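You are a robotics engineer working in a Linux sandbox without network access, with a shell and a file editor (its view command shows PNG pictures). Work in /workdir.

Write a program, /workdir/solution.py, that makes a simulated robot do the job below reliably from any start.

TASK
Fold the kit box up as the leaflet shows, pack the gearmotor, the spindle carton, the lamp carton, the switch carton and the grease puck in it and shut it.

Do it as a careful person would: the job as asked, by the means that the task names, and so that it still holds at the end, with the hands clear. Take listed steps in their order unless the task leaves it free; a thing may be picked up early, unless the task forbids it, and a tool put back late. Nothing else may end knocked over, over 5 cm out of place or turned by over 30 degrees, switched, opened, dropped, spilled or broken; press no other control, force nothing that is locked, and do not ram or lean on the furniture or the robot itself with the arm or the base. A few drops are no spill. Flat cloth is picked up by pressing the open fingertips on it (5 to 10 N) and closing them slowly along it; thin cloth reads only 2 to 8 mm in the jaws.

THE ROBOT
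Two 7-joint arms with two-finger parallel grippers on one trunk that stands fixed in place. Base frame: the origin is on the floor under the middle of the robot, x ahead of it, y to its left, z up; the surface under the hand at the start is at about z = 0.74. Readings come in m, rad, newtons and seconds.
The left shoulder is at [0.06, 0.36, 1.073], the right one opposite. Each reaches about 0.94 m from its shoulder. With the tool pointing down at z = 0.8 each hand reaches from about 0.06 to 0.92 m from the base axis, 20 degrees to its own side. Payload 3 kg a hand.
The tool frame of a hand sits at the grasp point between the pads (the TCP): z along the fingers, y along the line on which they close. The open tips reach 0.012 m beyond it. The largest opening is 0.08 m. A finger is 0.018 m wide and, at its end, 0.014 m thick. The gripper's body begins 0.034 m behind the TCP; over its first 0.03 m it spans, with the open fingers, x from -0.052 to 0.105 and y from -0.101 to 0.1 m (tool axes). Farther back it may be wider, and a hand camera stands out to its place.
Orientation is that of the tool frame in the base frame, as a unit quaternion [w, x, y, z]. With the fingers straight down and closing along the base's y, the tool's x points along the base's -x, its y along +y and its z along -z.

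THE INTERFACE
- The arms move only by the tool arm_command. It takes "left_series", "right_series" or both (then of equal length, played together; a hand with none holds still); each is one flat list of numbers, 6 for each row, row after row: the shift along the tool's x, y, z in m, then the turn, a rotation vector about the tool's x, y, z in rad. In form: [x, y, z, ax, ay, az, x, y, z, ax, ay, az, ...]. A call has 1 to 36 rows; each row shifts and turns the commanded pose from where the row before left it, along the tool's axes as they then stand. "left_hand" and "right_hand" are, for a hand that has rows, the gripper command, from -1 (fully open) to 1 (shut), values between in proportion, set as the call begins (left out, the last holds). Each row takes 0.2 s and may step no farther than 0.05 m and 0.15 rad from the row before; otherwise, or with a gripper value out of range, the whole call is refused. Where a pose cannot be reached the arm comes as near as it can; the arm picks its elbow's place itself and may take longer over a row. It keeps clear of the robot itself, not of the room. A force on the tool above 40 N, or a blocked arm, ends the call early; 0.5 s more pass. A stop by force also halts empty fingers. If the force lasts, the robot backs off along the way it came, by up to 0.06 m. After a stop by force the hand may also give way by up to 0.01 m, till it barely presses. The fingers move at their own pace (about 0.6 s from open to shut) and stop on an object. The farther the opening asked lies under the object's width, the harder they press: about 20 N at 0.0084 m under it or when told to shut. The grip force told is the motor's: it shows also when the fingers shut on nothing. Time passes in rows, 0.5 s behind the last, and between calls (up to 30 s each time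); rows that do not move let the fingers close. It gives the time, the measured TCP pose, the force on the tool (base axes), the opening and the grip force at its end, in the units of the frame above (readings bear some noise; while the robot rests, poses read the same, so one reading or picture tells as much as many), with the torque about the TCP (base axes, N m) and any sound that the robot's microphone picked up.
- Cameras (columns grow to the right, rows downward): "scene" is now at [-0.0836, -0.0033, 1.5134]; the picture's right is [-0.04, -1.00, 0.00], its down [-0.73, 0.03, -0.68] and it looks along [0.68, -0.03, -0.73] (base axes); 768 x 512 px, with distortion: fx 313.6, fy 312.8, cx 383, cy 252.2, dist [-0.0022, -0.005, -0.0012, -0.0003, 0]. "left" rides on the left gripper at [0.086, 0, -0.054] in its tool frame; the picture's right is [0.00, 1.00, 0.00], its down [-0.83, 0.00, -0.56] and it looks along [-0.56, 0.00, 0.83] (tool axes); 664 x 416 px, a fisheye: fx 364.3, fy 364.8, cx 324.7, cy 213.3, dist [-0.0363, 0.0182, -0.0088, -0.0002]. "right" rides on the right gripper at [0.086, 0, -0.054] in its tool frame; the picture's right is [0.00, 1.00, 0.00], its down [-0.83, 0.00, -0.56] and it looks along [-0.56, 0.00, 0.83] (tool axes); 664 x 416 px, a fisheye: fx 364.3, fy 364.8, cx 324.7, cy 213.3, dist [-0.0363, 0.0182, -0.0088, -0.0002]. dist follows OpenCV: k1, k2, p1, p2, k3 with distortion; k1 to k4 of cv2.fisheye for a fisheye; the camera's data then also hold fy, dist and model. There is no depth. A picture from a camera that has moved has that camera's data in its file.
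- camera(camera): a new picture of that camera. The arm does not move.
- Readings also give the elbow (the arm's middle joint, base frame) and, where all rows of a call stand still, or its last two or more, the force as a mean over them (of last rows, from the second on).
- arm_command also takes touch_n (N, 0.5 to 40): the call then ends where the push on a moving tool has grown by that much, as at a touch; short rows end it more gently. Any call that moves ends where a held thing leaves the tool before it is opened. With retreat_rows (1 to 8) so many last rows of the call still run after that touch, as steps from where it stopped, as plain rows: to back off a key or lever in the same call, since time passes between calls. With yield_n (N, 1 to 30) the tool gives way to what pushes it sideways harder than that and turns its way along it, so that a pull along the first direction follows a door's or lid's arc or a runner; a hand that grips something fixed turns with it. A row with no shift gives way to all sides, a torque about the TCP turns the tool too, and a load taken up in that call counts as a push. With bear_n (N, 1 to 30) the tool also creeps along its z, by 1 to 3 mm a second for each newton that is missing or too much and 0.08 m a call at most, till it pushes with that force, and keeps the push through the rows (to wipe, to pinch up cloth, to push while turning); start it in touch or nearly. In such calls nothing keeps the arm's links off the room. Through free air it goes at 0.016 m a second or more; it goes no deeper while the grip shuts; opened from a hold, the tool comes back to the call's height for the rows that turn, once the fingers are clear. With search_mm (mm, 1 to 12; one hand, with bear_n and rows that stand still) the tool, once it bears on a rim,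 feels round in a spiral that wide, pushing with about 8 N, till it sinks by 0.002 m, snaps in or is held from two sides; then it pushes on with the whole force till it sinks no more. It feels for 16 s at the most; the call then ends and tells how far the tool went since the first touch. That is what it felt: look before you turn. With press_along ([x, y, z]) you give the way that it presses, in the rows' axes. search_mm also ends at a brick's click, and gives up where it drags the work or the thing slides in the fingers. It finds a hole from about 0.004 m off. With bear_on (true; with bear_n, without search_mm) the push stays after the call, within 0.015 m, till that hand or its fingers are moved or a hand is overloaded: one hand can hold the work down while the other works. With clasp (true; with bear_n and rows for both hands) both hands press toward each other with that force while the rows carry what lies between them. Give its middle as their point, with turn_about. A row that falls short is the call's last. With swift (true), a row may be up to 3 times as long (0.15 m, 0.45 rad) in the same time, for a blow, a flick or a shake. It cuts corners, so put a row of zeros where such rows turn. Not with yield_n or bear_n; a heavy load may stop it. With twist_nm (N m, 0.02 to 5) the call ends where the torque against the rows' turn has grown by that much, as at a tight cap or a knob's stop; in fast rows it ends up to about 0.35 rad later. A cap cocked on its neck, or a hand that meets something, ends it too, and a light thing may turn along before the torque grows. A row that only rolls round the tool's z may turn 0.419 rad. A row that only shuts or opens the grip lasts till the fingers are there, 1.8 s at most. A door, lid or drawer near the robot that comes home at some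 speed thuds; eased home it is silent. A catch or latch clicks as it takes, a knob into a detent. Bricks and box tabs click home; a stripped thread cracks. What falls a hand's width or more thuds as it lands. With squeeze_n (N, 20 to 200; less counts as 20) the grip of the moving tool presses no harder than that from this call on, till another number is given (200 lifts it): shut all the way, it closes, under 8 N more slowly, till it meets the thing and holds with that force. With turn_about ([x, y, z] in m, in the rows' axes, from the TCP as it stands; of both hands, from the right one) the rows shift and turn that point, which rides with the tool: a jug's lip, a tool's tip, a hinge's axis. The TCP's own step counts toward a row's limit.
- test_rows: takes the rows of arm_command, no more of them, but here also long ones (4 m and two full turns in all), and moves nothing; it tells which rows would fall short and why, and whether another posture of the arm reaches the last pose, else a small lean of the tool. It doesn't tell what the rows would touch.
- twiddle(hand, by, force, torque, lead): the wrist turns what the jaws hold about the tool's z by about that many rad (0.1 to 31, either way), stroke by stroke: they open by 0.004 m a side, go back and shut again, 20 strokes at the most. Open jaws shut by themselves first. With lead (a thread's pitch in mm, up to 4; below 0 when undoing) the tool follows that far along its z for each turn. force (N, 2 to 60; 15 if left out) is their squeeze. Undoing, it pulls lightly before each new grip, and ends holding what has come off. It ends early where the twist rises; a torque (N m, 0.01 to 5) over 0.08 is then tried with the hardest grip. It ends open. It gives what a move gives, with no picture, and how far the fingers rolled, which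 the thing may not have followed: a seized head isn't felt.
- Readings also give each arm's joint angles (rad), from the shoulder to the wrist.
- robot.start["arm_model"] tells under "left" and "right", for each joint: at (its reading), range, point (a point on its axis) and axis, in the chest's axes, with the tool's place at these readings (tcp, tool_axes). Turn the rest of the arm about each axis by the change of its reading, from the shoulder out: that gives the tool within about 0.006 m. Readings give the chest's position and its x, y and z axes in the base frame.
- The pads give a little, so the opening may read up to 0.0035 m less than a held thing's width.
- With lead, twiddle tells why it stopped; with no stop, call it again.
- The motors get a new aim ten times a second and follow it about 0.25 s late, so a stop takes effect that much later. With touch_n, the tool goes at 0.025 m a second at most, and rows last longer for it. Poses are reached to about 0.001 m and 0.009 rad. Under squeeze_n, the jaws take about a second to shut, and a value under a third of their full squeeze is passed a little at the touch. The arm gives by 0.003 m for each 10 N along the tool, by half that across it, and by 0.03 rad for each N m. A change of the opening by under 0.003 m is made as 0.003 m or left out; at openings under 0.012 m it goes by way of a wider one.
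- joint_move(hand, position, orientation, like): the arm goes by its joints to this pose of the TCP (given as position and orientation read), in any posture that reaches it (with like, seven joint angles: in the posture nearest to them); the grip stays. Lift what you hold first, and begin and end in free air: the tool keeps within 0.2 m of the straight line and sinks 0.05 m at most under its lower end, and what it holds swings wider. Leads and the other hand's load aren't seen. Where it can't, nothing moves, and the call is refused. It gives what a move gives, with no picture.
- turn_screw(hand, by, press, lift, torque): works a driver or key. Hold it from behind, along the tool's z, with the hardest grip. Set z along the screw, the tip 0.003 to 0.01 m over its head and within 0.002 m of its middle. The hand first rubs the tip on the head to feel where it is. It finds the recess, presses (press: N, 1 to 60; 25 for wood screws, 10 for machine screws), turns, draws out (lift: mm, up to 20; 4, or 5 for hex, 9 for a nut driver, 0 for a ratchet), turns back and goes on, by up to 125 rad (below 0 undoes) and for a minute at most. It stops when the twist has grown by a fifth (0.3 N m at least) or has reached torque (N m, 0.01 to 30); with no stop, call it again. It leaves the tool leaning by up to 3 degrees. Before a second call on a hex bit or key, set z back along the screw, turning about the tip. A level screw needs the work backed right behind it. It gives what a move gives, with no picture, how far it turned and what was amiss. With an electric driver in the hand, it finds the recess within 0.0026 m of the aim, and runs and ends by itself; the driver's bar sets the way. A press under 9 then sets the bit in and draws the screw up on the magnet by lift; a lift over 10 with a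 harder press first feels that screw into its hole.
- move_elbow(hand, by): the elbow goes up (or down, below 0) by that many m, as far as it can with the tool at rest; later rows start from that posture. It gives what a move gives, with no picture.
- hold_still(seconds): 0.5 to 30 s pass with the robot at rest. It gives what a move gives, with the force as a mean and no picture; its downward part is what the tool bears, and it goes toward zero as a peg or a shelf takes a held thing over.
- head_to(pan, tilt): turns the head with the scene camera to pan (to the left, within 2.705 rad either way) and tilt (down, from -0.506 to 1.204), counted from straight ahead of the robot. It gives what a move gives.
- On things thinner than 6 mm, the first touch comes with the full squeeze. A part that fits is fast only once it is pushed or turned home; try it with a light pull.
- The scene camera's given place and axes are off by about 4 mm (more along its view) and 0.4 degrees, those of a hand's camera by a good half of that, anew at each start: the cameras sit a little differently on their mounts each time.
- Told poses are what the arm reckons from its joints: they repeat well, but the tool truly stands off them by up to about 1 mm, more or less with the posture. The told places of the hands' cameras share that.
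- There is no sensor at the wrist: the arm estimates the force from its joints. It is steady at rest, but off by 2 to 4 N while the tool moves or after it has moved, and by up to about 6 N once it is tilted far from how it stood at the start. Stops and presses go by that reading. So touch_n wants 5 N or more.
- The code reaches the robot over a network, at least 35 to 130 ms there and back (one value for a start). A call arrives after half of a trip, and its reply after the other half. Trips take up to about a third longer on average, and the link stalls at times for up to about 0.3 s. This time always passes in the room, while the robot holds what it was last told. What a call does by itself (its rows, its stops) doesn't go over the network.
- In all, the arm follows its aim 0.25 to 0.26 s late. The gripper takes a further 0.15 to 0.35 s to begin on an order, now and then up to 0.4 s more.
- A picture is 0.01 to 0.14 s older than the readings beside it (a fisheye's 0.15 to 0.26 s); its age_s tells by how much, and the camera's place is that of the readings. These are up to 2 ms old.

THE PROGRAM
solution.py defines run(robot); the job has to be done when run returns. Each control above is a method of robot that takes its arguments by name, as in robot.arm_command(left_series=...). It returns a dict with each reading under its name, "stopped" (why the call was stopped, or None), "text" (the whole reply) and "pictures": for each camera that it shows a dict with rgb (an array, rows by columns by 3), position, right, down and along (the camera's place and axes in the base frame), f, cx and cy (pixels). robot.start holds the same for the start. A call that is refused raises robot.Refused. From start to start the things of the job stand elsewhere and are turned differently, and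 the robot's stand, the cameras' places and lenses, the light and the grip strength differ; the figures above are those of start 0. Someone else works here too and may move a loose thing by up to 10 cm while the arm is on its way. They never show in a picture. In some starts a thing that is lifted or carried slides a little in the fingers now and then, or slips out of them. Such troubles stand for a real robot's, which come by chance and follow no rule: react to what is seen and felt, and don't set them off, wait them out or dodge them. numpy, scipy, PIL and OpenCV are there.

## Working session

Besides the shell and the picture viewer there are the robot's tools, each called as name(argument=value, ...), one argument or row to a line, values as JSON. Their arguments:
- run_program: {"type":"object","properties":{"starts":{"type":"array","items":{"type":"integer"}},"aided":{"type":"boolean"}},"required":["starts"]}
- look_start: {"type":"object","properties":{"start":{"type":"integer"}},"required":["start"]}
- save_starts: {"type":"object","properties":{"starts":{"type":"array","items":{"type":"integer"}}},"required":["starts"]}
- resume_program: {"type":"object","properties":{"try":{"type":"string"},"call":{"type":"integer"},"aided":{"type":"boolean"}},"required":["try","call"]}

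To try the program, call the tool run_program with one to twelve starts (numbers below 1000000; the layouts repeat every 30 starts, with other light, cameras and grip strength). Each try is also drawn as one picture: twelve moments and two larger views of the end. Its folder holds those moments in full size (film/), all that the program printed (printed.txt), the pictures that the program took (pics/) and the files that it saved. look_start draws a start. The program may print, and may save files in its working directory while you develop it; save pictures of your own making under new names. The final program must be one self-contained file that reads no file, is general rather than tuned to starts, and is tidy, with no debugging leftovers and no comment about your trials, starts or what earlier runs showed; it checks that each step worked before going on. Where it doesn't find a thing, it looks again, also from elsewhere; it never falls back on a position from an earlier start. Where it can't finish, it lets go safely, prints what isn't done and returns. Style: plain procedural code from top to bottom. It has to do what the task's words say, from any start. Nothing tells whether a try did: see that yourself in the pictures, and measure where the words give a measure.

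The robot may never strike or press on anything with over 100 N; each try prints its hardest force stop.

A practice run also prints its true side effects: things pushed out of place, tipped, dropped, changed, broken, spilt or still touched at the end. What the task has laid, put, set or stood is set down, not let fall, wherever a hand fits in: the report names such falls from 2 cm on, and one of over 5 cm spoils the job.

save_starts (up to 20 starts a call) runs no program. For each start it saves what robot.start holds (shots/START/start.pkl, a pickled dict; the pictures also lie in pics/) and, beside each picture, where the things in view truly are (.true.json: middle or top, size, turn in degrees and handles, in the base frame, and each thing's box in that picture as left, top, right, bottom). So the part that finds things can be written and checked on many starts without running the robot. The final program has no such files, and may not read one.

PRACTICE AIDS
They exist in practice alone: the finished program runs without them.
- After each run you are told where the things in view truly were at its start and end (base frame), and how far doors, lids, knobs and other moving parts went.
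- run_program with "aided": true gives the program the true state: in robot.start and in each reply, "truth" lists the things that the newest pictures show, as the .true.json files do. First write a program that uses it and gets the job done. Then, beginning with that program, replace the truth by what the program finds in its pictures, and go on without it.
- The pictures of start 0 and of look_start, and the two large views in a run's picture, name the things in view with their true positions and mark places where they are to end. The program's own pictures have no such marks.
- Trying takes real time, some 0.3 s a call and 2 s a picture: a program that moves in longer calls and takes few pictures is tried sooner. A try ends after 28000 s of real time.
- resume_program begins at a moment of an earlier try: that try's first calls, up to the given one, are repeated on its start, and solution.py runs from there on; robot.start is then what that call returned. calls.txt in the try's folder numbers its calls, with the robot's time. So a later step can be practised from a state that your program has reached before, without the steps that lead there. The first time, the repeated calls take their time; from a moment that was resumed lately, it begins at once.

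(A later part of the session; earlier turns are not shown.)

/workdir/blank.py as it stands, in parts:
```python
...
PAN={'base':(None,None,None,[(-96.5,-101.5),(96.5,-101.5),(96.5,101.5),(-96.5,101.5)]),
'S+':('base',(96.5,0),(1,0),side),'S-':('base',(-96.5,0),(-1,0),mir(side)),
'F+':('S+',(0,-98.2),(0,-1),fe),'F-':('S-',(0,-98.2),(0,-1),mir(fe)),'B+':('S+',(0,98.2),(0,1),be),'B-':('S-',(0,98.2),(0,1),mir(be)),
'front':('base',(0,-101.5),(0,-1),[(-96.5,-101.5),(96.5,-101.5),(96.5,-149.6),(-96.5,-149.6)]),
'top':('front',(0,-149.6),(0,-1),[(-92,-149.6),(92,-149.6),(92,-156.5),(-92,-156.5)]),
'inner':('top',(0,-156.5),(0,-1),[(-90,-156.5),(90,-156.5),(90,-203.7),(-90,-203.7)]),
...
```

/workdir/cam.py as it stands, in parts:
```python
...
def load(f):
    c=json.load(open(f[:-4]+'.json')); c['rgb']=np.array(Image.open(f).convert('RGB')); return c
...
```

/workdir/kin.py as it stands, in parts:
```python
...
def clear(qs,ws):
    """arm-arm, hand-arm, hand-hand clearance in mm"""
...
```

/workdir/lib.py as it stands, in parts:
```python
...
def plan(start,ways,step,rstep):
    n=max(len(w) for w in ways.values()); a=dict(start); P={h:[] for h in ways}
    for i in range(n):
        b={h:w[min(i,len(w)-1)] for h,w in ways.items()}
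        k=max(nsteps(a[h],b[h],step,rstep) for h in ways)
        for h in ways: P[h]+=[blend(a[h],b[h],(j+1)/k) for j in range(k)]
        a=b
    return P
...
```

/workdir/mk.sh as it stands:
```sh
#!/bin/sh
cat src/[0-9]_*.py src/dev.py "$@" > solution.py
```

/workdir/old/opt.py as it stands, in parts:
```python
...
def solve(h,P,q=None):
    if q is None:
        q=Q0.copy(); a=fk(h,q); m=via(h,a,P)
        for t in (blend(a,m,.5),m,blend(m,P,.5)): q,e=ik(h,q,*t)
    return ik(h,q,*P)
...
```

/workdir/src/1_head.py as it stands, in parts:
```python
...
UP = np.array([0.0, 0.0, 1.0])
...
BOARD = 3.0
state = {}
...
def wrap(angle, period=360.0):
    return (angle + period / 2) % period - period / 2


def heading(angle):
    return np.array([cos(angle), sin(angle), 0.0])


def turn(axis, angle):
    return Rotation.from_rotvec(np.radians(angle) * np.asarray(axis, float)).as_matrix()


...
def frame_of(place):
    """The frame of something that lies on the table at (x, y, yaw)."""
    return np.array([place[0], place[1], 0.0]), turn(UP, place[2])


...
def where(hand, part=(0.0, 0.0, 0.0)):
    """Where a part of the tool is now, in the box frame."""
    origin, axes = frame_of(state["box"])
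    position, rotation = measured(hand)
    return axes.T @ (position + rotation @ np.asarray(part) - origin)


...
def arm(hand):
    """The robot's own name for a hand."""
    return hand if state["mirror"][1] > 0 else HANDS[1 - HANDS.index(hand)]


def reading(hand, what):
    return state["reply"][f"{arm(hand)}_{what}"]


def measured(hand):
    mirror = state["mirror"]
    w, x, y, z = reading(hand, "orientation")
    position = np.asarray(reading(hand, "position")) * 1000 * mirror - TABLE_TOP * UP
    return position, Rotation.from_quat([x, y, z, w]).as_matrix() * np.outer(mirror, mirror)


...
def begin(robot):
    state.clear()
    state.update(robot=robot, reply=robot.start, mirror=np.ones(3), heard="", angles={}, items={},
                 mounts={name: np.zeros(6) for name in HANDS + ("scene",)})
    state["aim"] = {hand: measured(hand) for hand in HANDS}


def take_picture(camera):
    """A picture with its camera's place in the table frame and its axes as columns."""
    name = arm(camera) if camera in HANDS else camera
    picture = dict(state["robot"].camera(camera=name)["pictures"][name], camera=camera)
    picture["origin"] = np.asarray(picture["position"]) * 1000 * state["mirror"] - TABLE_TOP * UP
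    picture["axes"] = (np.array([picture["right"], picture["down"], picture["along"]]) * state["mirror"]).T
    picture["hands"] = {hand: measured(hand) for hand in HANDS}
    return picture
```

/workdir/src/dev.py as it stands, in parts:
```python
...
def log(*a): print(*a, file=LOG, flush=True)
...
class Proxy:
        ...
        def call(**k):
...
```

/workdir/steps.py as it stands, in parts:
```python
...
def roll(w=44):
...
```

View /workdir/v/a.png

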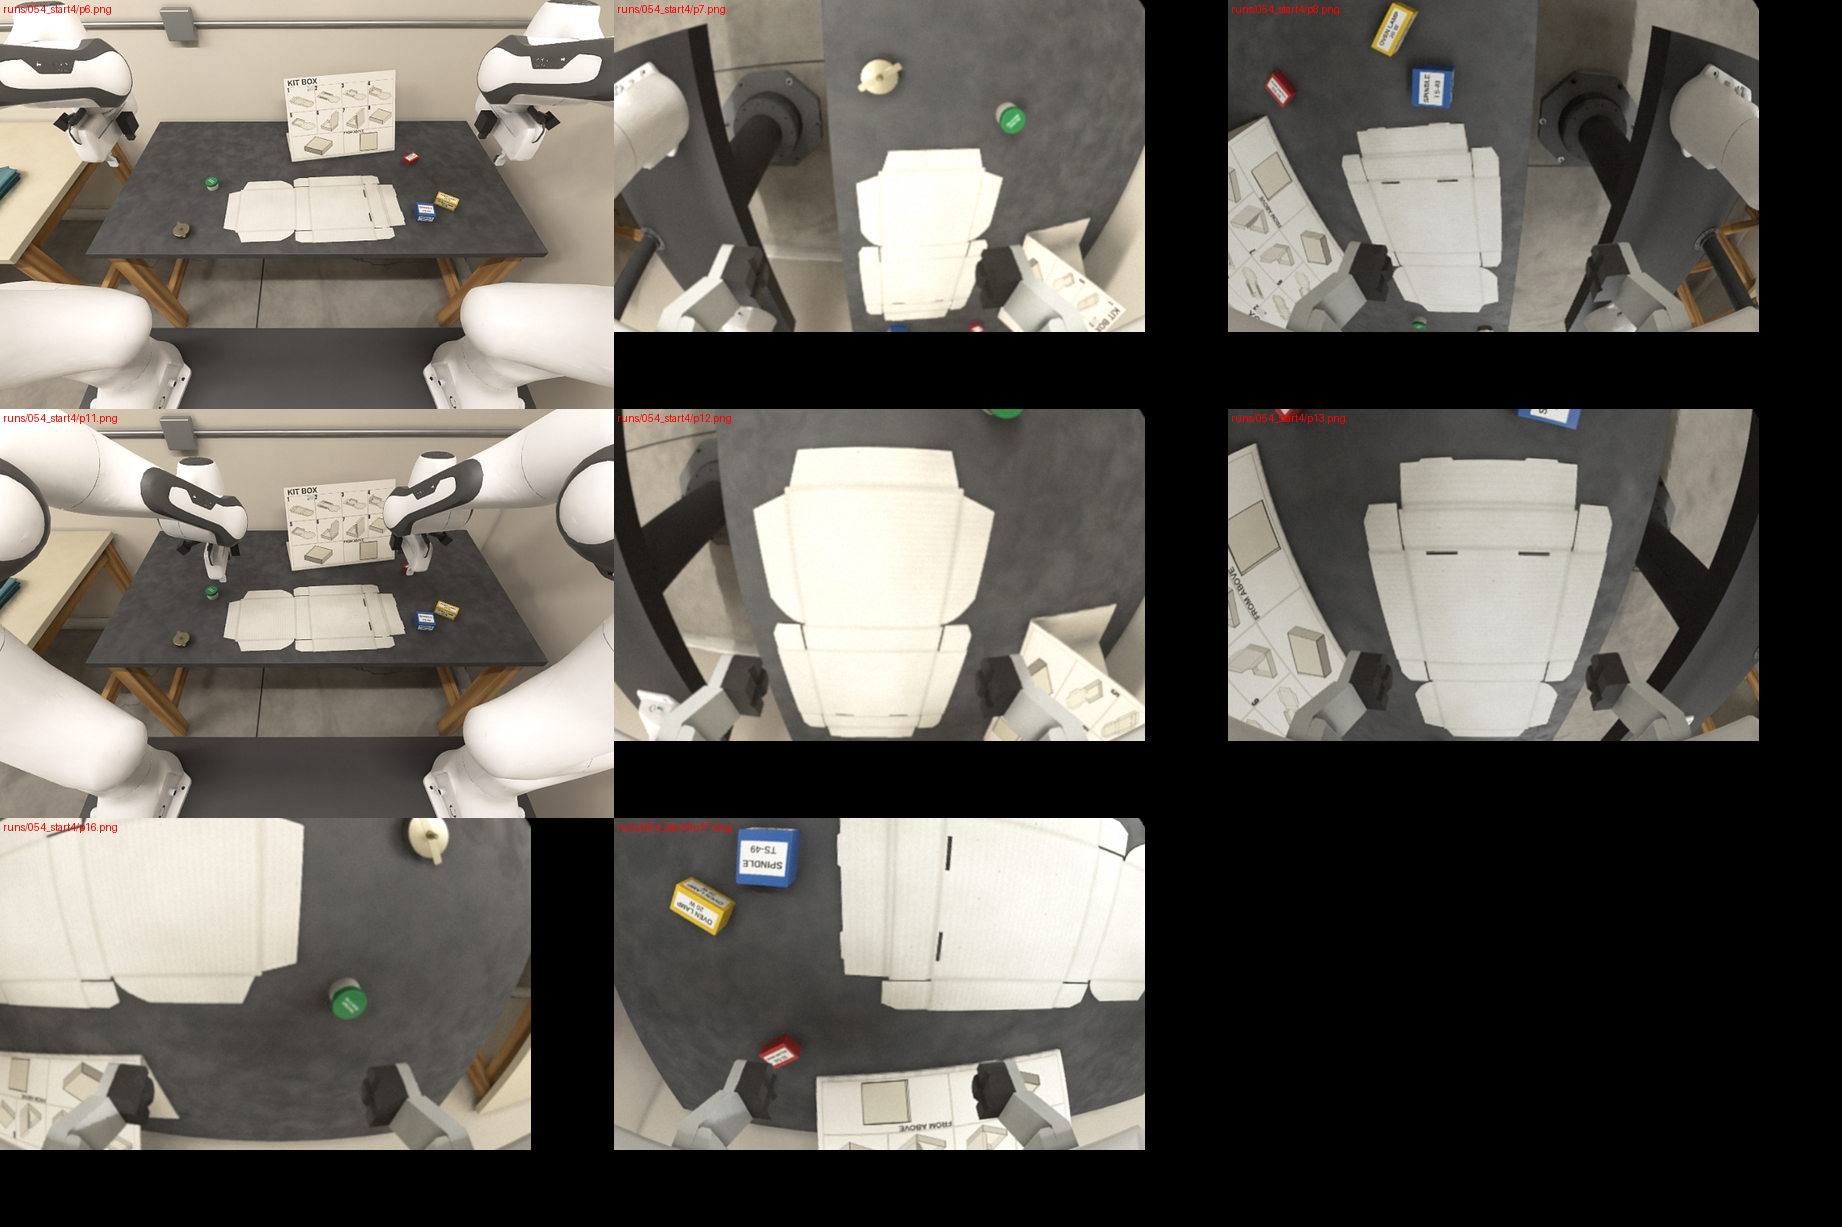

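```bash
cd /workdir
cat > src/2_see.py <<'E'
# ---------------------------------------------------------------- cameras

def project(picture, points):
    """Pixels of points in the table frame, with the camera's calibrated mount."""
    mount = state["mounts"][picture["camera"]]
    local = ((points - picture["origin"]) @ picture["axes"] + mount[:3]) @ turn(mount[3:], 1.0)
    x, y, z = np.moveaxis(local, -1, 0)
    k = picture["dist"]
    if picture["model"] == "fisheye":
        radius = np.hypot(x, y) + 1e-9
        angle = np.arctan2(radius, z)
        near = np.minimum(angle, 1.2) ** 2
        gain = angle * (1 + near * (k[0] + near * (k[1] + near * (k[2] + near * k[3])))) / radius
        u, v = x * gain, y * gain
    else:
        x, y = x / np.maximum(z, 1.0), y / np.maximum(z, 1.0)
        r2 = np.minimum(x * x + y * y, 4.0)
        gain = 1 + r2 * (k[0] + r2 * (k[1] + r2 * k[4]))
        u = x * gain + 2 * k[2] * x * y + k[3] * (r2 + 2 * x * x)
        v = y * gain + 2 * k[3] * x * y + k[2] * (r2 + 2 * y * y)
    return np.stack([u * picture["f"] + picture["cx"], v * picture["fy"] + picture["cy"]], -1)


def sample(image, pixels):
    pixels = pixels.astype(np.float32)
    return cv2.remap(image, pixels[..., 0], pixels[..., 1], cv2.INTER_LINEAR)


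CELL = 4.0
PLAN = np.stack(np.meshgrid(np.arange(200, 1300, CELL), np.arange(-950, 950, CELL), [0.0], indexing="ij"), -1)[:, :, 0]


def plan_view(picture, height=0.0):
    """The picture laid out on the cells of the plan, as if all lay at one height."""
    return sample(picture["rgb"].astype(np.float32), project(picture, PLAN + height * UP))


E
cat > vt.py <<'E'
"""offline vision helpers"""
import glob,pickle,json,os,numpy as np,cv2
from PIL import Image
for f in sorted(glob.glob('/workdir/src/[0-9]_*.py')): exec(compile(open(f).read(),f,'exec'))
np.set_printoptions(precision=2,suppress=True,linewidth=200)
class One:
    def __init__(s,p): s.p=p
    def camera(s,camera): return {'pictures':{camera:s.p}}
def shot(n,cam='scene'):
    r=pickle.load(open(f'/workdir/shots/{n}/start.pkl','rb')); R=One(r['pictures'][cam]); R.start=r; begin(R)
    p=take_picture(cam); p['T']={t['name']:t for t in json.load(open(f'/workdir/shots/{n}/pics/000_{cam}.true.json'))['things']}
    return p
def saved(run,n,keep=False):
    d=pickle.load(open(f'/workdir/runs/{run}/p{n}.pkl','rb')); q=dict(d['pic'],rgb=np.array(Image.open(f'/workdir/runs/{run}/p{n}.png')))
    if not keep: state.clear(); state.update(d['state'])
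    state['robot']=One(q); state['reply']=d['reply']
    cam=d['camera'] if d['camera']=='scene' else arm(d['camera'])
    p=take_picture(cam); p['T']=d['known']; p['truth']=d['truth']; p['tag']=d['tag']; p['n']=n; p['look']=d['look']
    return p
def show(ims,cols,scale=1,f='/workdir/v/a.png'):
    ims=[np.clip(i,0,255).astype(np.uint8) for i in ims]; ims=[np.dstack([i]*3) if i.ndim==2 else i for i in ims]
    ims=[cv2.resize(i,None,fx=scale,fy=scale,interpolation=cv2.INTER_AREA if scale<1 else cv2.INTER_CUBIC) for i in ims]
    h=max(i.shape[0] for i in ims); w=max(i.shape[1] for i in ims); rows=-(-len(ims)//cols); M=np.zeros((rows*h,cols*w,3),np.uint8)
    for k,i in enumerate(ims): M[k//cols*h:k//cols*h+i.shape[0],k%cols*w:k%cols*w+i.shape[1]]=i
    Image.fromarray(M).save(f)
E
cat > y1.py <<'E'
from vt import *
rows=[]
for s in range(30):
    p=shot(s); V=plan_view(p); g=V.mean(2); X=PLAN[:,0,0]; Y=PLAN[0,:,1]
    mid=g[(X>500)&(X<900)][:,abs(Y)<550]; T=np.percentile(mid,25)
    dark=(g<1.6*T)&(g>0)
    px=dark[:,abs(Y)<550].mean(1); far=X[np.nonzero(px>0.2)[0].max()]
    prof=np.percentile(g[:,abs(Y)<450],35,axis=1)
    i=np.searchsorted(X,far-650)
    print(s,'T %.0f far %.0f near %.0f'%(T,far,far-650),' '.join('%3.0f'%(100*v/T) for v in prof[i-10:i+8]))
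E
python3 y1.py
```

```text
0 T 62 far 1084 near 434 114 115 115 116 116 116 114 114 115 115 114 114 115 115 115 116 117 117
1 T 68 far 1296 near 646 117 116 116 115 114 113 112 112 109 109 109 108 107 107 106 105 105 105
2 T 53 far 1092 near 442 122 120 119 120 119 119 116 119 119 119 120 120 119 119 119 119 120 119
3 T 52 far 1088 near 438 123 122 122 124 122 121 120 119 119 119 119 118 118 118 119 118 118 117
4 T 66 far 1296 near 646 220 222 191 199 198 185 202 133 117 117 120 122 123 123 122 118 114 115
5 T 51 far 1296 near 646 117 119 118 120 120 118 118 117 153 237 254 255 255 252 250 251 250 250
6 T 66 far 976 near 326 120 116 116 115 116 116 116 115 113 113 111 111 115 117 117 117 119 119
7 T 63 far 1088 near 438 118 117 117 117 116 115 115 115 116 115 115 116 116 115 114 114 114 114
8 T 55 far 1120 near 470 124 124 124 123 123 124 125 127 126 125 124 125 126 126 124 123 122 123
9 T 53 far 1132 near 482 122 120 120 119 119 121 120 121 120 120 120 119 118 117 117 118 119 121
10 T 61 far 1192 near 542 115 115 115 115 113 115 114 113 113 113 113 113 112 112 113 114 114 115
11 T 56 far 1120 near 470 122 118 117 116 117 117 117 115 115 115 114 115 114 114 114 116 115 117
12 T 58 far 1296 near 646 129 217 263 244 250 267 265 263 273 277 272 273 272 270 268 267 262 261
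13 T 62 far 1124 near 474 116 117 117 116 116 115 114 113 113 112 112 112 112 112 112 112 113 113
14 T 58 far 1120 near 470 120 125 123 124 122 121 118 116 115 113 114 117 117 118 120 119 120 120
15 T 64 far 1136 near 486 120 121 122 121 121 122 122 122 122 123 124 123 123 121 121 120 119 119
16 T 65 far 1296 near 646  96  96  94  94  94  95  95  95  94  95  97  98  98  98  99 100 100 100
17 T 67 far 1168 near 518 109 106 105 104 103  98  99  96  98 100  96  97  96  96  98  96  96 100
18 T 68 far 1180 near 530 117 116 116 116 116 115 115 115 116 117 117 118 118 119 118 116 116 118
19 T 62 far 1076 near 426 106 129 124 122 123 122 121 121 121 119 118 117 118 118 118 118 118 122
20 T 66 far 1124 near 474 279 282 283 279 271 267 276 281 280 278 279 285 287 288 285 282 273 274
21 T 54 far 1192 near 542 118 121 120 119 118 117 117 117 117 126 143 158 149 139 135 134 135 134
22 T 56 far 1144 near 494 115 116 115 114 113 113 114 114 116 114 114 115 116 115 114 116 117 114
23 T 66 far 1184 near 534 118 118 118 119 118 117 117 119 133 126 119 116 115 115 116 118 121 122
24 T 60 far 1296 near 646 107 106 108 107 105 104 104 104 101 101 100  97  95  94  92  91  88  90
25 T 57 far 1232 near 582 103 102 101 102  99 108 110 112 113 141 149 120 114 116 113 123 116 113
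26 T 70 far 956 near 306  84  83  87 123 126 124 123 122 120 119 119 119 117 117 118 118 119 119
27 T 57 far 1088 near 438 120 120 120 120 120 120 119 118 118 118 117 116 116 116 117 114 112 115
28 T 46 far 1072 near 422  89 118 131 127 126 125 126 124 123 123 122 121 122 124 125 124 125 127
29 T 58 far 1044 near 394 123 123 123 123 122 122 122 121 120 120 120 120 120 119 118 119 122 122
```

```bash
cd /workdir; cat > y1.py <<'E'
from vt import *
ims=[]
for s in range(30):
    p=shot(s); V=plan_view(p); g=V.mean(2); X=PLAN[:,0,0]; Y=PLAN[0,:,1]
    mid=g[(X>500)&(X<900)][:,abs(Y)<550]; T=np.percentile(mid,35)
    d=np.log(g[2:]+1)-np.log(g[:-2]+1); prof=np.median(d[:,abs(Y)<550],axis=1); x=X[1:-1]
    k=np.argmax(np.where((x>240)&(x<560),prof,-1)); j=np.argmax(np.where((x>850),np.percentile(d[:,abs(Y)<600],80,axis=1),-1))
    d2=np.log(g[:,2:]+1)-np.log(g[:,:-2]+1); rows=(X>x[k]+100)&(X<x[k]+600); y=Y[1:-1]
    pl=np.percentile(d2[rows],70,axis=0); pr=np.percentile(-d2[rows],70,axis=0)
    l=y[np.argmax(np.where(y>500,pl,-1))]; r=y[np.argmax(np.where(y<-500,pr,-1))]
    print(s,'T %.0f near %.0f far %.0f depth %.0f ends %.0f %.0f len %.0f'%(T,x[k],x[j],x[j]-x[k],l,r,l-r),' '.join('%3.0f'%(100*v) for v in prof[k-7:k+4]))
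    if s in(5,14,26,21): ims.append(V[::-1,::-1]*1.8)
show(ims,2,1.6)
E
python3 y1.py
```

```text
0 T 66 near 380 far 1084 depth 704 ends 862 -734 len 1596  -2  -1  -0  -7  -7  -2   8  44  34  -3  -2
1 T 72 near 328 far 1040 depth 712 ends 882 -722 len 1604   0  -0  -0  -0  -5  -2  11  40  35  -1  -1
2 T 58 near 388 far 1092 depth 704 ends 898 -686 len 1584  -2  -0  -1  -6  -7  -1  12  41  30  -2  -2
3 T 55 near 384 far 1088 depth 704 ends 726 -678 len 1404  -2  -1  -3  -4  -0  -1  28  47  16  -4  -1
4 T 70 near 384 far 1012 depth 628 ends 854 -730 len 1584  -2  -1  -2  -4  -2  -0  29  45  14  -4  -1
5 T 57 near 480 far 944 depth 464 ends 926 -666 len 1592   0  -5  -1   3   1   4  37  40  10  -3  -1
6 T 70 near 284 far 976 depth 692 ends 814 -770 len 1584  -6  -4  -2  -4  -6  -1  39  43   2  -2  -1
7 T 68 near 376 far 1092 depth 716 ends 922 -678 len 1600   0  -0  -0  -0  -1  -0   9  17  13   5  -0
8 T 59 near 424 far 1116 depth 692 ends 810 -786 len 1596  -1  -1  -1  -0   0   2  14  36  16  -1  -1
9 T 58 near 432 far 904 depth 472 ends 770 -626 len 1396  -1  -0  -1   1   4   1  13  36  31   2  -3
10 T 65 near 388 far 980 depth 592 ends 902 -694 len 1596  -1  -1  -1  -1   0   1   4  35  32   1  -2
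11 T 60 near 428 far 880 depth 452 ends 862 -722 len 1584   1  -0  -4  -2  -1   5  36  38   6  -3  -1
12 T 62 near 436 far 1140 depth 704 ends 918 -666 len 1584  -2  -2  -2   4   4   5  29  31  16  -0  -1
13 T 65 near 424 far 1124 depth 700 ends 850 -730 len 1580  -1  -0  -2  -1   1   3  15  35  31   0  -1
14 T 61 near 428 far 860 depth 432 ends 898 -674 len 1572   0   1   1   0   1   1   3  35  33   0  -1
15 T 68 near 428 far 892 depth 464 ends 794 -618 len 1412  -4  -2  -3   3   3   2  15  38  27   1  -2
16 T 68 near 324 far 1008 depth 684 ends 794 -774 len 1568  -1  -2  -2  -2  -1   1  23  27  -1  -1  -1
17 T 72 near 472 far 952 depth 480 ends 826 -570 len 1396   0   1  -4 -10  -4   0  14  36  29   1  -2
18 T 71 near 480 far 1176 depth 696 ends 898 -678 len 1576   1   0   2   6   4  -1  19  44  18  -2  -1
19 T 65 near 388 far 1076 depth 688 ends 770 -634 len 1404  -2  -0  -2  -8  -3   0  27  46  14  -4  -0
20 T 68 near 328 far 1028 depth 700 ends 866 -726 len 1592  -2  -1  -2  -4  -3   4  29  37  13  -1  -1
21 T 59 near 432 far 868 depth 436 ends 834 -574 len 1408  -1  -0  -2  -2  -1  -0  15  38  23  -0  -2
22 T 59 near 432 far 912 depth 480 ends 910 -690 len 1600  -0   0  -3  -5  -0  -0  20  44  19  -5  -1
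23 T 71 near 384 far 1032 depth 648 ends 922 -670 len 1592  -1  -0  -3  -6  -2   1  28  40  16  -3  -1
24 T 64 near 328 far 1024 depth 696 ends 910 -678 len 1588  -1  -1  -2  -8  -7   4  38  38   4  -2  -0
25 T 62 near 384 far 852 depth 468 ends 866 -718 len 1584  -0  -0  -2  -5  -1   1  36  42   3  -2  -1
26 T 74 near 276 far 952 depth 676 ends 890 -674 len 1564  -8  -6  -4  -5  -3  -1  13  35  28   0  -2
27 T 61 near 388 far 1088 depth 700 ends 866 -730 len 1596  -1  -2  -4  -5  -1   4  33  40   8  -3  -1
28 T 50 near 384 far 1028 depth 644 ends 782 -626 len 1408  -2  -2  -1  -1  -0   0   7  34  33   4  -2
29 T 61 near 340 far 1048 depth 708 ends 814 -790 len 1604   0  -1   0  -3  -9  -3   8  42  35  -0  -1
```

```bash
cd /workdir; cat > y1.py <<'E'
from vt import *
for s in range(30):
    p=shot(s); V=plan_view(p); L=np.log(V+8); X=PLAN[:,0,0]; Y=PLAN[0,:,1]
    prof=np.median((L[3:]-L[:-3])[:,abs(Y)<550].mean(2),axis=1); x=X[:-3]+6
    near=x[np.argmax(np.where(x<600,prof,-1))]
    rows=(X>near+40)&(X<near+450); y=Y[:-4]+8
    d=np.abs(np.median((L[:,4:]-L[:,:-4])[rows],axis=0)).max(1)
    out=[]
    for sg in (1,-1):
        o=np.argsort(sg*y); o=o[sg*y[o]>500]; i=np.argmax(d[o]>0.1); k=i+np.argmax(d[o][i:i+5]); out+=[y[o][k],d[o][k],d[o][:max(1,i-3)].max()]
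    print(s,'near %.0f (%.2f)'%(near,prof[x<600].max()),'L %.0f %.2f noise %.2f  R %.0f %.2f noise %.2f'%tuple(out),'len',out[0]-out[3])
E
python3 y1.py
```

```text
0 near 378 (0.38) L 666 0.15 noise 0.03  R -738 0.45 noise 0.02 len 1404.0
1 near 330 (0.37) L 686 0.38 noise 0.03  R -726 0.41 noise 0.04 len 1412.0
2 near 386 (0.37) L 710 0.19 noise 0.04  R -686 0.41 noise 0.02 len 1396.0
3 near 382 (0.40) L 726 0.16 noise 0.04  R -682 0.46 noise 0.04 len 1408.0
4 near 382 (0.39) L 666 0.14 noise 0.04  R -734 0.45 noise 0.02 len 1400.0
5 near 478 (0.39) L 734 0.14 noise 0.03  R -666 0.44 noise 0.02 len 1400.0
6 near 282 (0.39) L 622 0.33 noise 0.03  R -770 0.39 noise 0.04 len 1392.0
7 near 382 (0.33) L 730 0.33 noise 0.04  R -678 0.43 noise 0.03 len 1408.0
8 near 422 (0.37) L 614 0.15 noise 0.04  R -786 0.46 noise 0.05 len 1400.0
9 near 434 (0.38) L 774 0.19 noise 0.03  R -626 0.41 noise 0.02 len 1400.0
10 near 390 (0.34) L 714 0.22 noise 0.03  R -694 0.42 noise 0.03 len 1408.0
11 near 426 (0.38) L 666 0.16 noise 0.03  R -722 0.41 noise 0.04 len 1388.0
12 near 434 (0.35) L 730 0.15 noise 0.04  R -670 0.41 noise 0.02 len 1400.0
13 near 422 (0.35) L 658 0.15 noise 0.03  R -730 0.44 noise 0.07 len 1388.0
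14 near 430 (0.34) L 718 0.12 noise 0.03  R -674 0.44 noise 0.05 len 1392.0
15 near 430 (0.37) L 794 0.20 noise 0.05  R -618 0.40 noise 0.03 len 1412.0
16 near 322 (0.29) L 606 0.27 noise 0.03  R -778 0.45 noise 0.05 len 1384.0
17 near 474 (0.37) L 834 0.18 noise 0.04  R -570 0.35 noise 0.02 len 1404.0
18 near 478 (0.39) L 710 0.12 noise 0.03  R -682 0.43 noise 0.03 len 1392.0
19 near 386 (0.41) L 770 0.20 noise 0.03  R -634 0.41 noise 0.04 len 1404.0
20 near 326 (0.37) L 678 0.26 noise 0.03  R -726 0.43 noise 0.04 len 1404.0
21 near 434 (0.34) L 834 0.24 noise 0.03  R -578 0.40 noise 0.02 len 1412.0
22 near 430 (0.38) L 722 0.13 noise 0.03  R -690 0.40 noise 0.02 len 1412.0
23 near 382 (0.37) L 734 0.23 noise 0.03  R -666 0.43 noise 0.02 len 1400.0
24 near 326 (0.37) L 722 0.31 noise 0.04  R -678 0.42 noise 0.02 len 1400.0
25 near 382 (0.37) L 670 0.17 noise 0.04  R -722 0.44 noise 0.03 len 1392.0
26 near 278 (0.37) L 702 0.22 noise 0.03  R -674 0.38 noise 0.03 len 1376.0
27 near 386 (0.39) L 678 0.17 noise 0.03  R -730 0.41 noise 0.04 len 1408.0
28 near 386 (0.36) L 782 0.25 noise 0.04  R -626 0.41 noise 0.02 len 1408.0
29 near 342 (0.39) L 622 0.24 noise 0.03  R -794 0.48 noise 0.07 len 1416.0
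```

```bash
cd /workdir; cat > y2.py <<'E'
from vt import *
import blank
ims=[]
for n,yr in ((13,(-215,170)),(12,(90,395))):
    p=saved('054_start4',n); o,A=frame_of(state['box']); res=0.35
    xs=np.arange(-20,160,res); ys=np.arange(*yr,res)
    G=np.stack(np.meshgrid(xs,ys,[3.],indexing='ij'),-1)[:,:,0]
    im=sample(p['rgb'],project(p,G@A.T+o)).copy()
    for k,v in blank.PAN.items():
        P=(np.array(v[3])[:,::-1]-[yr[0],-20])/res
        cv2.polylines(im,[(P*8).astype(np.int32)],True,(255,0,0),1,cv2.LINE_AA,3)
    ims.append(im)
show(ims,1)
E
python3 y2.py
```

```text
(no output)
```

View /workdir/v/a.png

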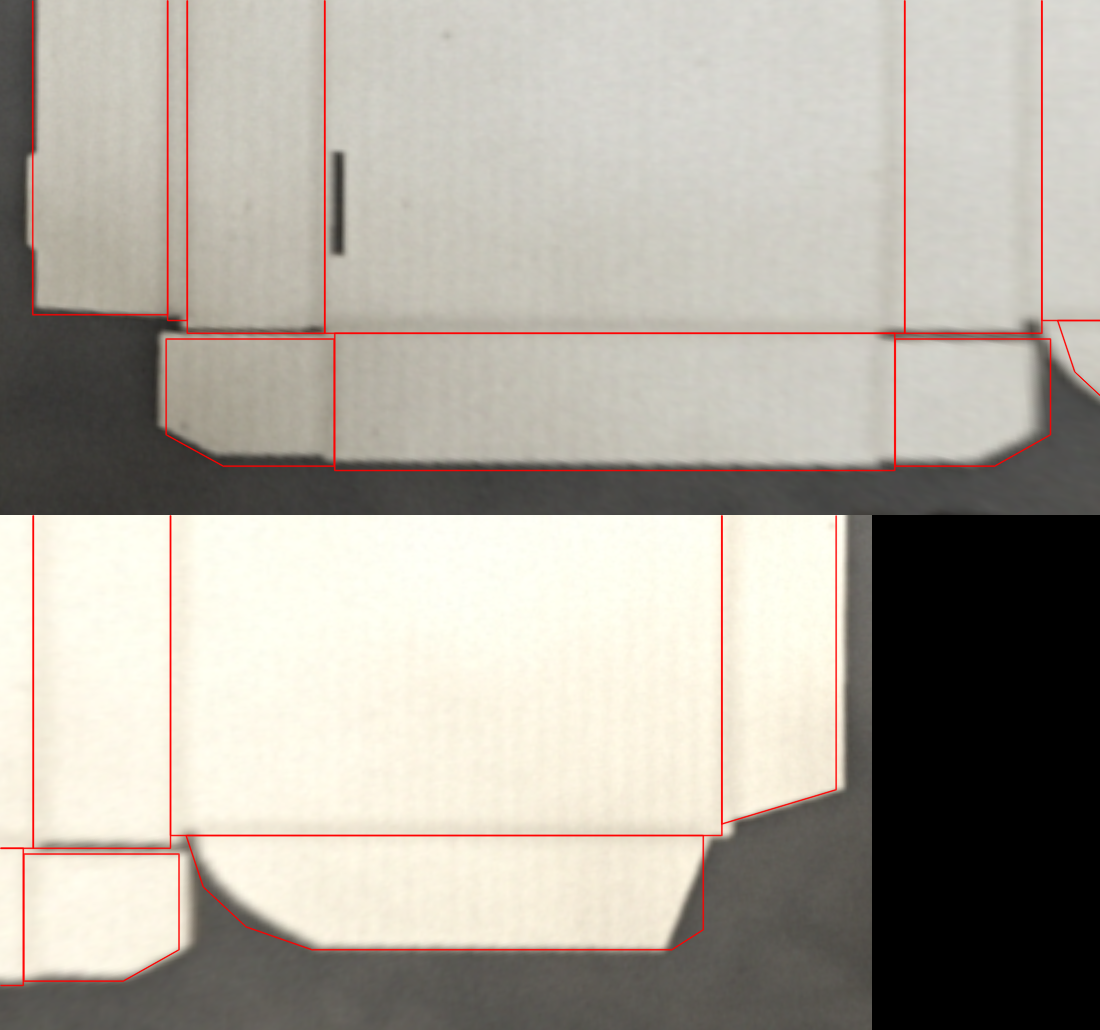

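```bash
cd /workdir; cat > src/2_see.py <<'E'
# ---------------------------------------------------------------- cameras and the plan of the table

CELL = 3.0
PLAN_X, PLAN_Y = np.arange(180, 1260, CELL), np.arange(-930, 930, CELL)
PLAN = np.stack(np.meshgrid(PLAN_X, PLAN_Y, [0.0], indexing="ij"), -1)[:, :, 0]


def project(picture, points, mount=None):
    """Pixels of points in the table frame. The mount is the camera's error of place and axes."""
    mount = state["mounts"][picture["camera"]] if mount is None else mount
    local = ((points - picture["origin"]) @ picture["axes"] + mount[:3]) @ turn(mount[3:], 1.0)
    x, y, z = np.moveaxis(local, -1, 0)
    k = picture["dist"]
    if picture["model"] == "fisheye":
        radius = np.hypot(x, y) + 1e-9
        angle = np.arctan2(radius, z)
        a2 = np.minimum(angle, 1.2) ** 2
        gain = angle * (1 + a2 * (k[0] + a2 * (k[1] + a2 * (k[2] + a2 * k[3])))) / radius
        u, v = x * gain, y * gain
    else:
        x, y = x / np.maximum(z, 1.0), y / np.maximum(z, 1.0)
        r2 = np.minimum(x * x + y * y, 4.0)
        gain = 1 + r2 * (k[0] + r2 * (k[1] + r2 * k[4]))
        u = x * gain + 2 * k[2] * x * y + k[3] * (r2 + 2 * x * x)
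        v = y * gain + 2 * k[3] * x * y + k[2] * (r2 + 2 * y * y)
    return np.stack([u * picture["f"] + picture["cx"], v * picture["fy"] + picture["cy"]], -1)


def sample(image, pixels):
    pixels = pixels.astype(np.float32)
    return cv2.remap(image.astype(np.float32), pixels[..., 0], pixels[..., 1], cv2.INTER_LINEAR)


def in_picture(picture, pixels, margin=4):
    rows, columns = picture["rgb"].shape[:2]
    return ((pixels > margin) & (pixels < np.array([columns, rows]) - 1 - margin)).all(-1)


def cast(picture, points):
    """The spots of the table top that these points hide from a camera."""
    origin = picture["origin"]
    return origin + (points - origin) * origin[2] / np.maximum(origin[2] - points[..., 2:], 5.0)


def cells(points):
    """Column and row in the plan."""
    return (points[..., 1::-1] - [PLAN_Y[0], PLAN_X[0]]) / CELL


def drawn(polygons):
    """The cells of the plan that lie in any of the polygons."""
    mask = np.zeros(PLAN.shape[:2], np.uint8)
    for polygon in polygons:
        cv2.fillPoly(mask, [np.round(np.clip(cells(polygon), -3000, 3000) * 8).astype(np.int32)], 1, shift=3)
    return mask > 0


def value_at(plan, points):
    column, row = np.moveaxis(np.round(cells(points)).astype(int), -1, 0)
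    return plan[np.clip(row, 0, plan.shape[0] - 1), np.clip(column, 0, plan.shape[1] - 1)]


def distance_to(mask):
    return cv2.distanceTransform((~mask).astype(np.uint8), cv2.DIST_L2, 5) * CELL


def block(xs, ys, zs):
    return np.array([[x, y, z] for x in xs for y in ys for z in zs], float)


def hull(points):
    return cv2.convexHull(points[:, :2].astype(np.float32))[:, 0].astype(float)


def lay_out(picture):
    """Add to a picture its view of the plan and the cells that it sees past the hands."""
    pixels = project(picture, PLAN)
    picture["plan"] = sample(picture["rgb"], pixels)
    picture["grey"] = cv2.GaussianBlur(picture["rgb"].astype(np.float32).mean(2), (0, 0), 0.6)
    hidden = []
    for hand, (position, rotation, opening) in picture["hands"].items():
        parts = [block((-14, 14), (side * (opening / 2 - 3), side * (opening / 2 + 30)), (-36, 15)) for side in (-1, 1)]
        if picture["camera"] == "scene":
            parts += [block((-55, 55), (-105, 105), (-210, -30)), block((0, 115), (-25, 25), (-100, -40))]
        hidden += [hull(cast(picture, part @ rotation.T + position)) for part in parts]
    picture["seen"] = in_picture(picture, pixels) & ~drawn(hidden)
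    return picture


def find_table(picture):
    """The table's near edge and its two ends, as the first steps in shade from its middle."""
    shade = np.log(picture["plan"] + 8)
    rise = np.median((shade[4:] - shade[:-4]).mean(2)[:, abs(PLAN_Y) < 550], axis=1)
    near = PLAN_X[2:-2][np.argmax(rise * (PLAN_X[2:-2] < 600))]
    rows = (PLAN_X > near + 40) & (PLAN_X < near + 450)
    change = abs(np.median((shade[:, 6:] - shade[:, :-6])[rows], axis=0)).max(1)
    ends = []
    for side in (-1, 1):
        outward = [i for i in np.argsort(side * PLAN_Y[3:-3]) if side * PLAN_Y[3 + i] > 500]
        ends.append(PLAN_Y[3 + outward[np.argmax(change[outward] > 0.09)]])
    state["edge"] = near
    state["table"] = (PLAN[..., 0] > near) & (PLAN[..., 0] < near + 600) & (PLAN[..., 1] > ends[0]) & (PLAN[..., 1] < ends[1])


def table_colour(picture):
    colours = picture["plan"][picture["seen"] & state["table"]]
    level = colours.mean(1)
    return np.median(colours[level <= 1.3 * np.percentile(level, 25)], axis=0)


def card_evidence(picture):
    """For each cell from -1 (bare table) to 1 (as light as card); 0 where nothing can be told."""
    lighter = np.log((picture["plan"].mean(2) + 1) / table_colour(picture).mean())
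    return np.clip((lighter - 0.4) / 0.25, -1, 1) * picture["seen"]


# ---------------------------------------------------------------- the card: its model and where it is

def across(outline):
    return [(-x, y) for x, y in outline][::-1]


def both_halves(outline):
    return outline + across(outline)


SIDE = [(96.5, -98), (144.5, -98), (144.5, 98), (96.5, 98)]
FRONT_EAR = [(98, -157), (132, -157), (142.5, -137), (142.5, -98), (98, -98)]
BACK_EAR = [(98, 98), (142.5, 98), (142.5, 133), (132, 153), (98, 153)]
WING = [(92, 153), (106, 159), (118, 170), (126, 183), (132, 199), (132, 321), (92, 336)]

# name: the panel it hangs on, a point of that hinge, the heading away from the hinge, flat outline
PANELS = {
    "base": (None, (0, 0), 0, both_halves([(96.5, -101.5), (96.5, 101.5)])),
    "far side": ("base", (96.5, 0), 0, SIDE),
    "near side": ("base", (-96.5, 0), 180, across(SIDE)),
    "far front ear": ("far side", (0, -98.2), -90, FRONT_EAR),
    "near front ear": ("near side", (0, -98.2), -90, across(FRONT_EAR)),
    "far back ear": ("far side", (0, 98.2), 90, BACK_EAR),
    "near back ear": ("near side", (0, 98.2), 90, across(BACK_EAR)),
    "front wall": ("base", (0, -101.5), -90, both_halves([(96.5, -149.6), (96.5, -101.5)])),
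    "wall top": ("front wall", (0, -149.6), -90, both_halves([(93, -156.5), (93, -149.6)])),
    "inner wall": ("wall top", (0, -156.5), -90, both_halves([(89.5, -203), (92, -156.5)])),
    "back wall": ("base", (0, 101.5), 90, both_halves([(96.5, 101.5), (96.5, 149.5)])),
    "lid": ("back wall", (0, 149.5), 90, both_halves([(92, 149.5), (92, 342.5)])),
    "far wing": ("lid", (92, 0), 0, WING),
    "near wing": ("lid", (-92, 0), 180, across(WING)),
    "flap": ("lid", (0, 342.5), 90, both_halves([(88, 342.5), (76, 382.5)])),
}
HINGES = list(PANELS)[1:]


def rim_of(outline):
    """Points round a panel, each with a step along the rim, one outward and one to its face."""
    corners = np.c_[outline, np.full(len(outline), BOARD / 2)]
    rim = []
    for a, b in zip(corners, np.roll(corners, -1, 0)):
        length = np.linalg.norm(b - a)
        along = (b - a) / length
        for share in np.linspace(0, 1, int(length / 7) + 2)[1:-1]:
            rim.append(a + (b - a) * share + np.array([0 * UP, along, np.cross(along, UP), BOARD / 2 * UP]))
    return np.reshape(rim, (-1, 4, 3))


RIMS = {name: rim_of(panel[3]) for name, panel in PANELS.items()}


def panel_frames(place, angles):
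    frames = {"base": frame_of(place)}
    for name in HINGES:
        parent, point, direction, _ = PANELS[name]
        origin, axes = frames[parent]
        pivot = np.array([*point, BOARD / 2])
        bend = turn(heading(direction - 90), angles.get(name, 0.0))
        frames[name] = origin + axes @ (pivot - bend @ pivot), axes @ bend
    return frames


def outlines(place, angles):
    return [np.c_[PANELS[name][3], np.full(len(PANELS[name][3]), BOARD / 2)] @ axes.T + origin
            for name, (origin, axes) in panel_frames(place, angles).items()]


def rims(place, angles):
    return np.concatenate([RIMS[name] @ axes.T + origin for name, (origin, axes) in panel_frames(place, angles).items()])


def search_box(picture):
    """The place of the card, in its present shape, from anywhere on the table."""
    evidence = card_evidence(picture)[::2, ::2].astype(np.float32)
    middle = PLAN[PLAN.shape[0] // 4 * 2, PLAN.shape[1] // 4 * 2]
    best = (-np.inf, None)
    for yaw in range(-180, 180, 3):
        shape = drawn([cast(picture, outline) for outline in outlines((*middle[:2], yaw), state["angles"])])
        pattern = (shape * 2.0 - (distance_to(shape) < 20))[::2, ::2].astype(np.float32)
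        score = cv2.filter2D(evidence, -1, pattern, anchor=(PLAN.shape[1] // 4, PLAN.shape[0] // 4),
                             borderType=cv2.BORDER_CONSTANT) * state["table"][::2, ::2]
        if score.max() > best[0]:
            row, column = np.unravel_index(score.argmax(), score.shape)
            best = score.max(), np.array([PLAN_X[2 * row], PLAN_Y[2 * column], yaw], float)
    return best[1]


def find_edges(picture, place, angles, reach):
    """Match the card's outline with steps from light to dark, up to reach mm from it.

    Gives the numbers of the rim points that should show, which of them did, the picture's
    direction out of the card at each, and where along that direction its middle plane was seen.
    """
    rim = rims(place, angles)
    spots = cast(picture, rim[:, :2])
    sideways = np.cross(spots[:, 1] - spots[:, 0], UP)
    sideways /= np.linalg.norm(sideways, axis=1, keepdims=True) + 1e-9
    covered = drawn([cast(picture, outline) for outline in outlines(place, angles)]).astype(int)
    side = value_at(covered, spots[:, 0] - 5 * sideways) - value_at(covered, spots[:, 0] + 5 * sideways)
    sideways *= side[:, None]
    free = np.all([value_at(picture["seen"] & ~covered.astype(bool), spots[:, 0] + d * sideways) for d in (5, 10)], axis=0)
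    numbers = np.flatnonzero((side != 0) & free & value_at(state["bare"], spots[:, 0]))
    if len(numbers) < 5:
        return numbers, np.zeros(len(numbers), bool), np.zeros((len(numbers), 2)), np.zeros(len(numbers))
    rim, pixels = rim[numbers], project(picture, rim[numbers])
    normal = (pixels[:, 1] - pixels[:, 0]) @ [[0, 1], [-1, 0]]
    normal /= np.linalg.norm(normal, axis=1, keepdims=True) + 1e-9
    scale = ((project(picture, (spots[:, 0] + sideways)[numbers]) - pixels[:, 0]) * normal).sum(1)
    normal *= np.sign(scale)[:, None]
    cut_hidden = ((rim[:, 2] - rim[:, 0]) * (picture["origin"] - rim[:, 0])).sum(1) < 0
    bulge = abs(((pixels[:, 3] - pixels[:, 0]) * normal).sum(1)) * cut_hidden
    steps = np.arange(-30, 30.1, 0.5)
    profile = sample(picture["grey"], pixels[:, :1] + (steps + bulge[:, None])[..., None] * normal[:, None])
    contrast = np.log((np.roll(profile, 3, 1) + 10) / (np.roll(profile, -3, 1) + 10))
    contrast[abs(steps) > np.clip(reach * abs(scale), 1.5, 24)[:, None]] = 0
    peak = contrast.argmax(1)
    fall = np.maximum(np.roll(profile, 1, 1) - np.roll(profile, -1, 1), 0) ** 2
    fall *= abs(np.arange(len(steps)) - peak[:, None]) <= 5
    offset = (fall * steps).sum(1) / (fall.sum(1) + 1e-6)
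    return numbers, contrast.max(1) > 0.2, normal, (pixels[:, 0] * normal).sum(1) + offset


def fit_box(pictures, free=(), reaches=(12, 6, 3), calibrate=False):
    """Fit the box's place, the free hinges and perhaps the cameras' mounts to the pictures.

    Gives the share of the expected outline that was found where the fit puts it.
    """
    cameras = sorted({picture["camera"] for picture in pictures}) if calibrate else []
    values = np.r_[state["box"], [state["angles"].get(name, 0.0) for name in free], np.zeros(len(pictures)),
                   np.ravel([state["mounts"][camera] for camera in cameras])]
    spread = np.r_[30, 30, 10, np.full(len(free), 8.0), np.full(len(pictures), 0.5),
                   np.ravel([np.array([2.2, 2.2, 2.2, 0.22, 0.22, 0.22]) * (2 if c == "scene" else 1) for c in cameras])]
    expected = values.copy()

    def unpack(values):
        place, angles, glare, mounts = np.split(values, np.cumsum([3, len(free), len(pictures)]))
        return (place, {**state["angles"], **dict(zip(free, angles))}, glare,
                {**state["mounts"], **dict(zip(cameras, mounts.reshape(-1, 6)))})

    def misses(values, edges):
        place, angles, glare, mounts = unpack(values)
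        points = rims(place, angles)[:, 0]
        return np.concatenate([
            (project(picture, points[numbers], mounts[picture["camera"]]) * normal).sum(1) + wider - seen
            for picture, wider, (numbers, _, normal, seen) in zip(pictures, glare, edges)])

    for reach in reaches:
        edges = [find_edges(picture, state["box"], state["angles"], reach) for picture in pictures]
        found = np.concatenate([edge[1] for edge in edges])
        for _ in range(3):
            miss = misses(values, edges)
            slopes = np.array([(misses(values + 0.01 * unit, edges) - miss) / 0.01 for unit in np.eye(len(values))])
            weight = 0.5 * found / (1 + (miss / (reach / 4)) ** 2) ** 2
            values = values - np.linalg.solve((slopes * weight) @ slopes.T + np.diag(spread ** -2.0),
                                              (slopes * weight) @ miss + (values - expected) / spread ** 2)
        state["box"], state["angles"], _, state["mounts"] = unpack(values)
    return (found & (abs(misses(values, edges)) < 1.5)).sum() / max(len(found), 40)


E
python3 - <<'E'
import re
s=open('/workdir/src/1_head.py').read()
s=s.replace('''picture["hands"] = {hand: measured(hand) for hand in HANDS}''','''picture["hands"] = {hand: (*measured(hand), reading(hand, "width") * 1000) for hand in HANDS}''')
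open('/workdir/src/1_head.py','w').write(s)
E
cat > y1.py <<'E'
from vt import *
import time
for s in range(30):
    p=shot(s); t=time.time(); lay_out(p); find_table(p); state['bare']=state['table']; state['box']=b0=search_box(p); t1=time.time()
    q=fit_box([p]); T=p['T']['kit box']; tb=np.r_[np.array(T['centre'][:2])*1000,T['yaw']]
    e=state['box']-tb; e[2]=wrap(e[2]); e0=b0-tb; e0[2]=wrap(e0[2])
    print(s,state['edge'],'coarse',e0,'fine',e,'q %.2f'%q,'%.1f %.1f'%(t1-t,time.time()-t1))
E
python3 y1.py
```

```text
0 381.0 coarse [ 7. -1. -1.] fine [ 3.77 -3.88 -0.52] q 0.99 0.7 0.0
1 327.0 coarse [0. 7. 1.] fine [ 2.29  4.62 -0.19] q 0.89 0.7 0.0
2 387.0 coarse [10. -7.  0.] fine [11.2  -5.68 -0.46] q 1.00 0.7 0.0
3 381.0 coarse [ 5.  8. -1.] fine [6.76 4.07 0.24] q 1.00 0.7 0.0
4 381.0 coarse [ 2. -3.  0.] fine [ 4.66 -2.96 -0.25] q 1.00 0.7 0.0
5 477.0 coarse [ 2. 14. -1.] fine [ 1.75 12.64 -0.18] q 1.00 0.7 0.0
6 279.0 coarse [4. 4. 1.] fine [3.31 3.35 0.21] q 1.00 0.7 0.0
7 381.0 coarse [-4.  3. -2.] fine [-0.29  2.09 -0.84] q 0.98 0.7 0.0
8 423.0 coarse [-6. -3.  0.] fine [-6.65 -3.63 -1.1 ] q 0.97 0.7 0.0
9 432.0 coarse [5. 3. 1.] fine [ 5.77  1.82 -0.42] q 1.00 0.7 0.0
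10 390.0 coarse [11. -7.  0.] fine [13.85 -9.    0.38] q 1.00 0.8 0.0
11 426.0 coarse [-5.  3. -1.] fine [-2.25  2.09  0.14] q 1.00 0.8 0.0
12 435.0 coarse [8. 9. 1.] fine [ 8.68 10.52  0.41] q 1.00 0.7 0.0
13 423.0 coarse [-6. -3.  0.] fine [-3.82 -2.    0.46] q 1.00 0.7 0.0
14 429.0 coarse [ 3. -5. -1.] fine [ 0.59 -0.59 -0.52] q 1.00 0.7 0.0
15 429.0 coarse [-1.  9.  0.] fine [ 2.44 10.75  0.73] q 0.99 0.7 0.0
16 324.0 coarse [-10.  -6.  -1.] fine [-7.47 -3.85  0.53] q 1.00 0.7 0.0
17 474.0 coarse [-3. 12.  1.] fine [-5.46  9.23 -0.05] q 0.98 0.7 0.0
18 477.0 coarse [1. 1. 0.] fine [ 1.71 -2.19 -0.13] q 1.00 0.7 0.0
19 387.0 coarse [13.  3.  0.] fine [10.9  -0.29  0.2 ] q 1.00 0.7 0.0
20 327.0 coarse [-1.  6. -1.] fine [-0.35  5.14  0.23] q 1.00 0.7 0.0
21 432.0 coarse [8. 6. 1.] fine [ 5.69  5.43 -0.29] q 0.99 0.7 0.0
22 432.0 coarse [ 4. -5. -1.] fine [ 6.31 -2.22  0.01] q 0.96 0.7 0.0
23 381.0 coarse [6. 9. 0.] fine [ 6.66 12.01 -0.22] q 0.99 0.7 0.0
24 324.0 coarse [0. 2. 0.] fine [-2.31  1.72 -0.13] q 1.00 0.7 0.0
25 381.0 coarse [3. 7. 0.] fine [2.67 5.78 0.02] q 1.00 0.7 0.0
26 276.0 coarse [-1. -5.  1.] fine [-3.61 -1.86  0.68] q 1.00 0.7 0.0
27 387.0 coarse [11.  4.  1.] fine [10.01  3.05  0.19] q 1.00 0.7 0.0
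28 387.0 coarse [14.  6.  0.] fine [ 9.64  5.75 -0.12] q 1.00 0.7 0.0
29 342.0 coarse [16. -3.  0.] fine [16.37 -3.26  0.36] q 1.00 0.8 0.0
```

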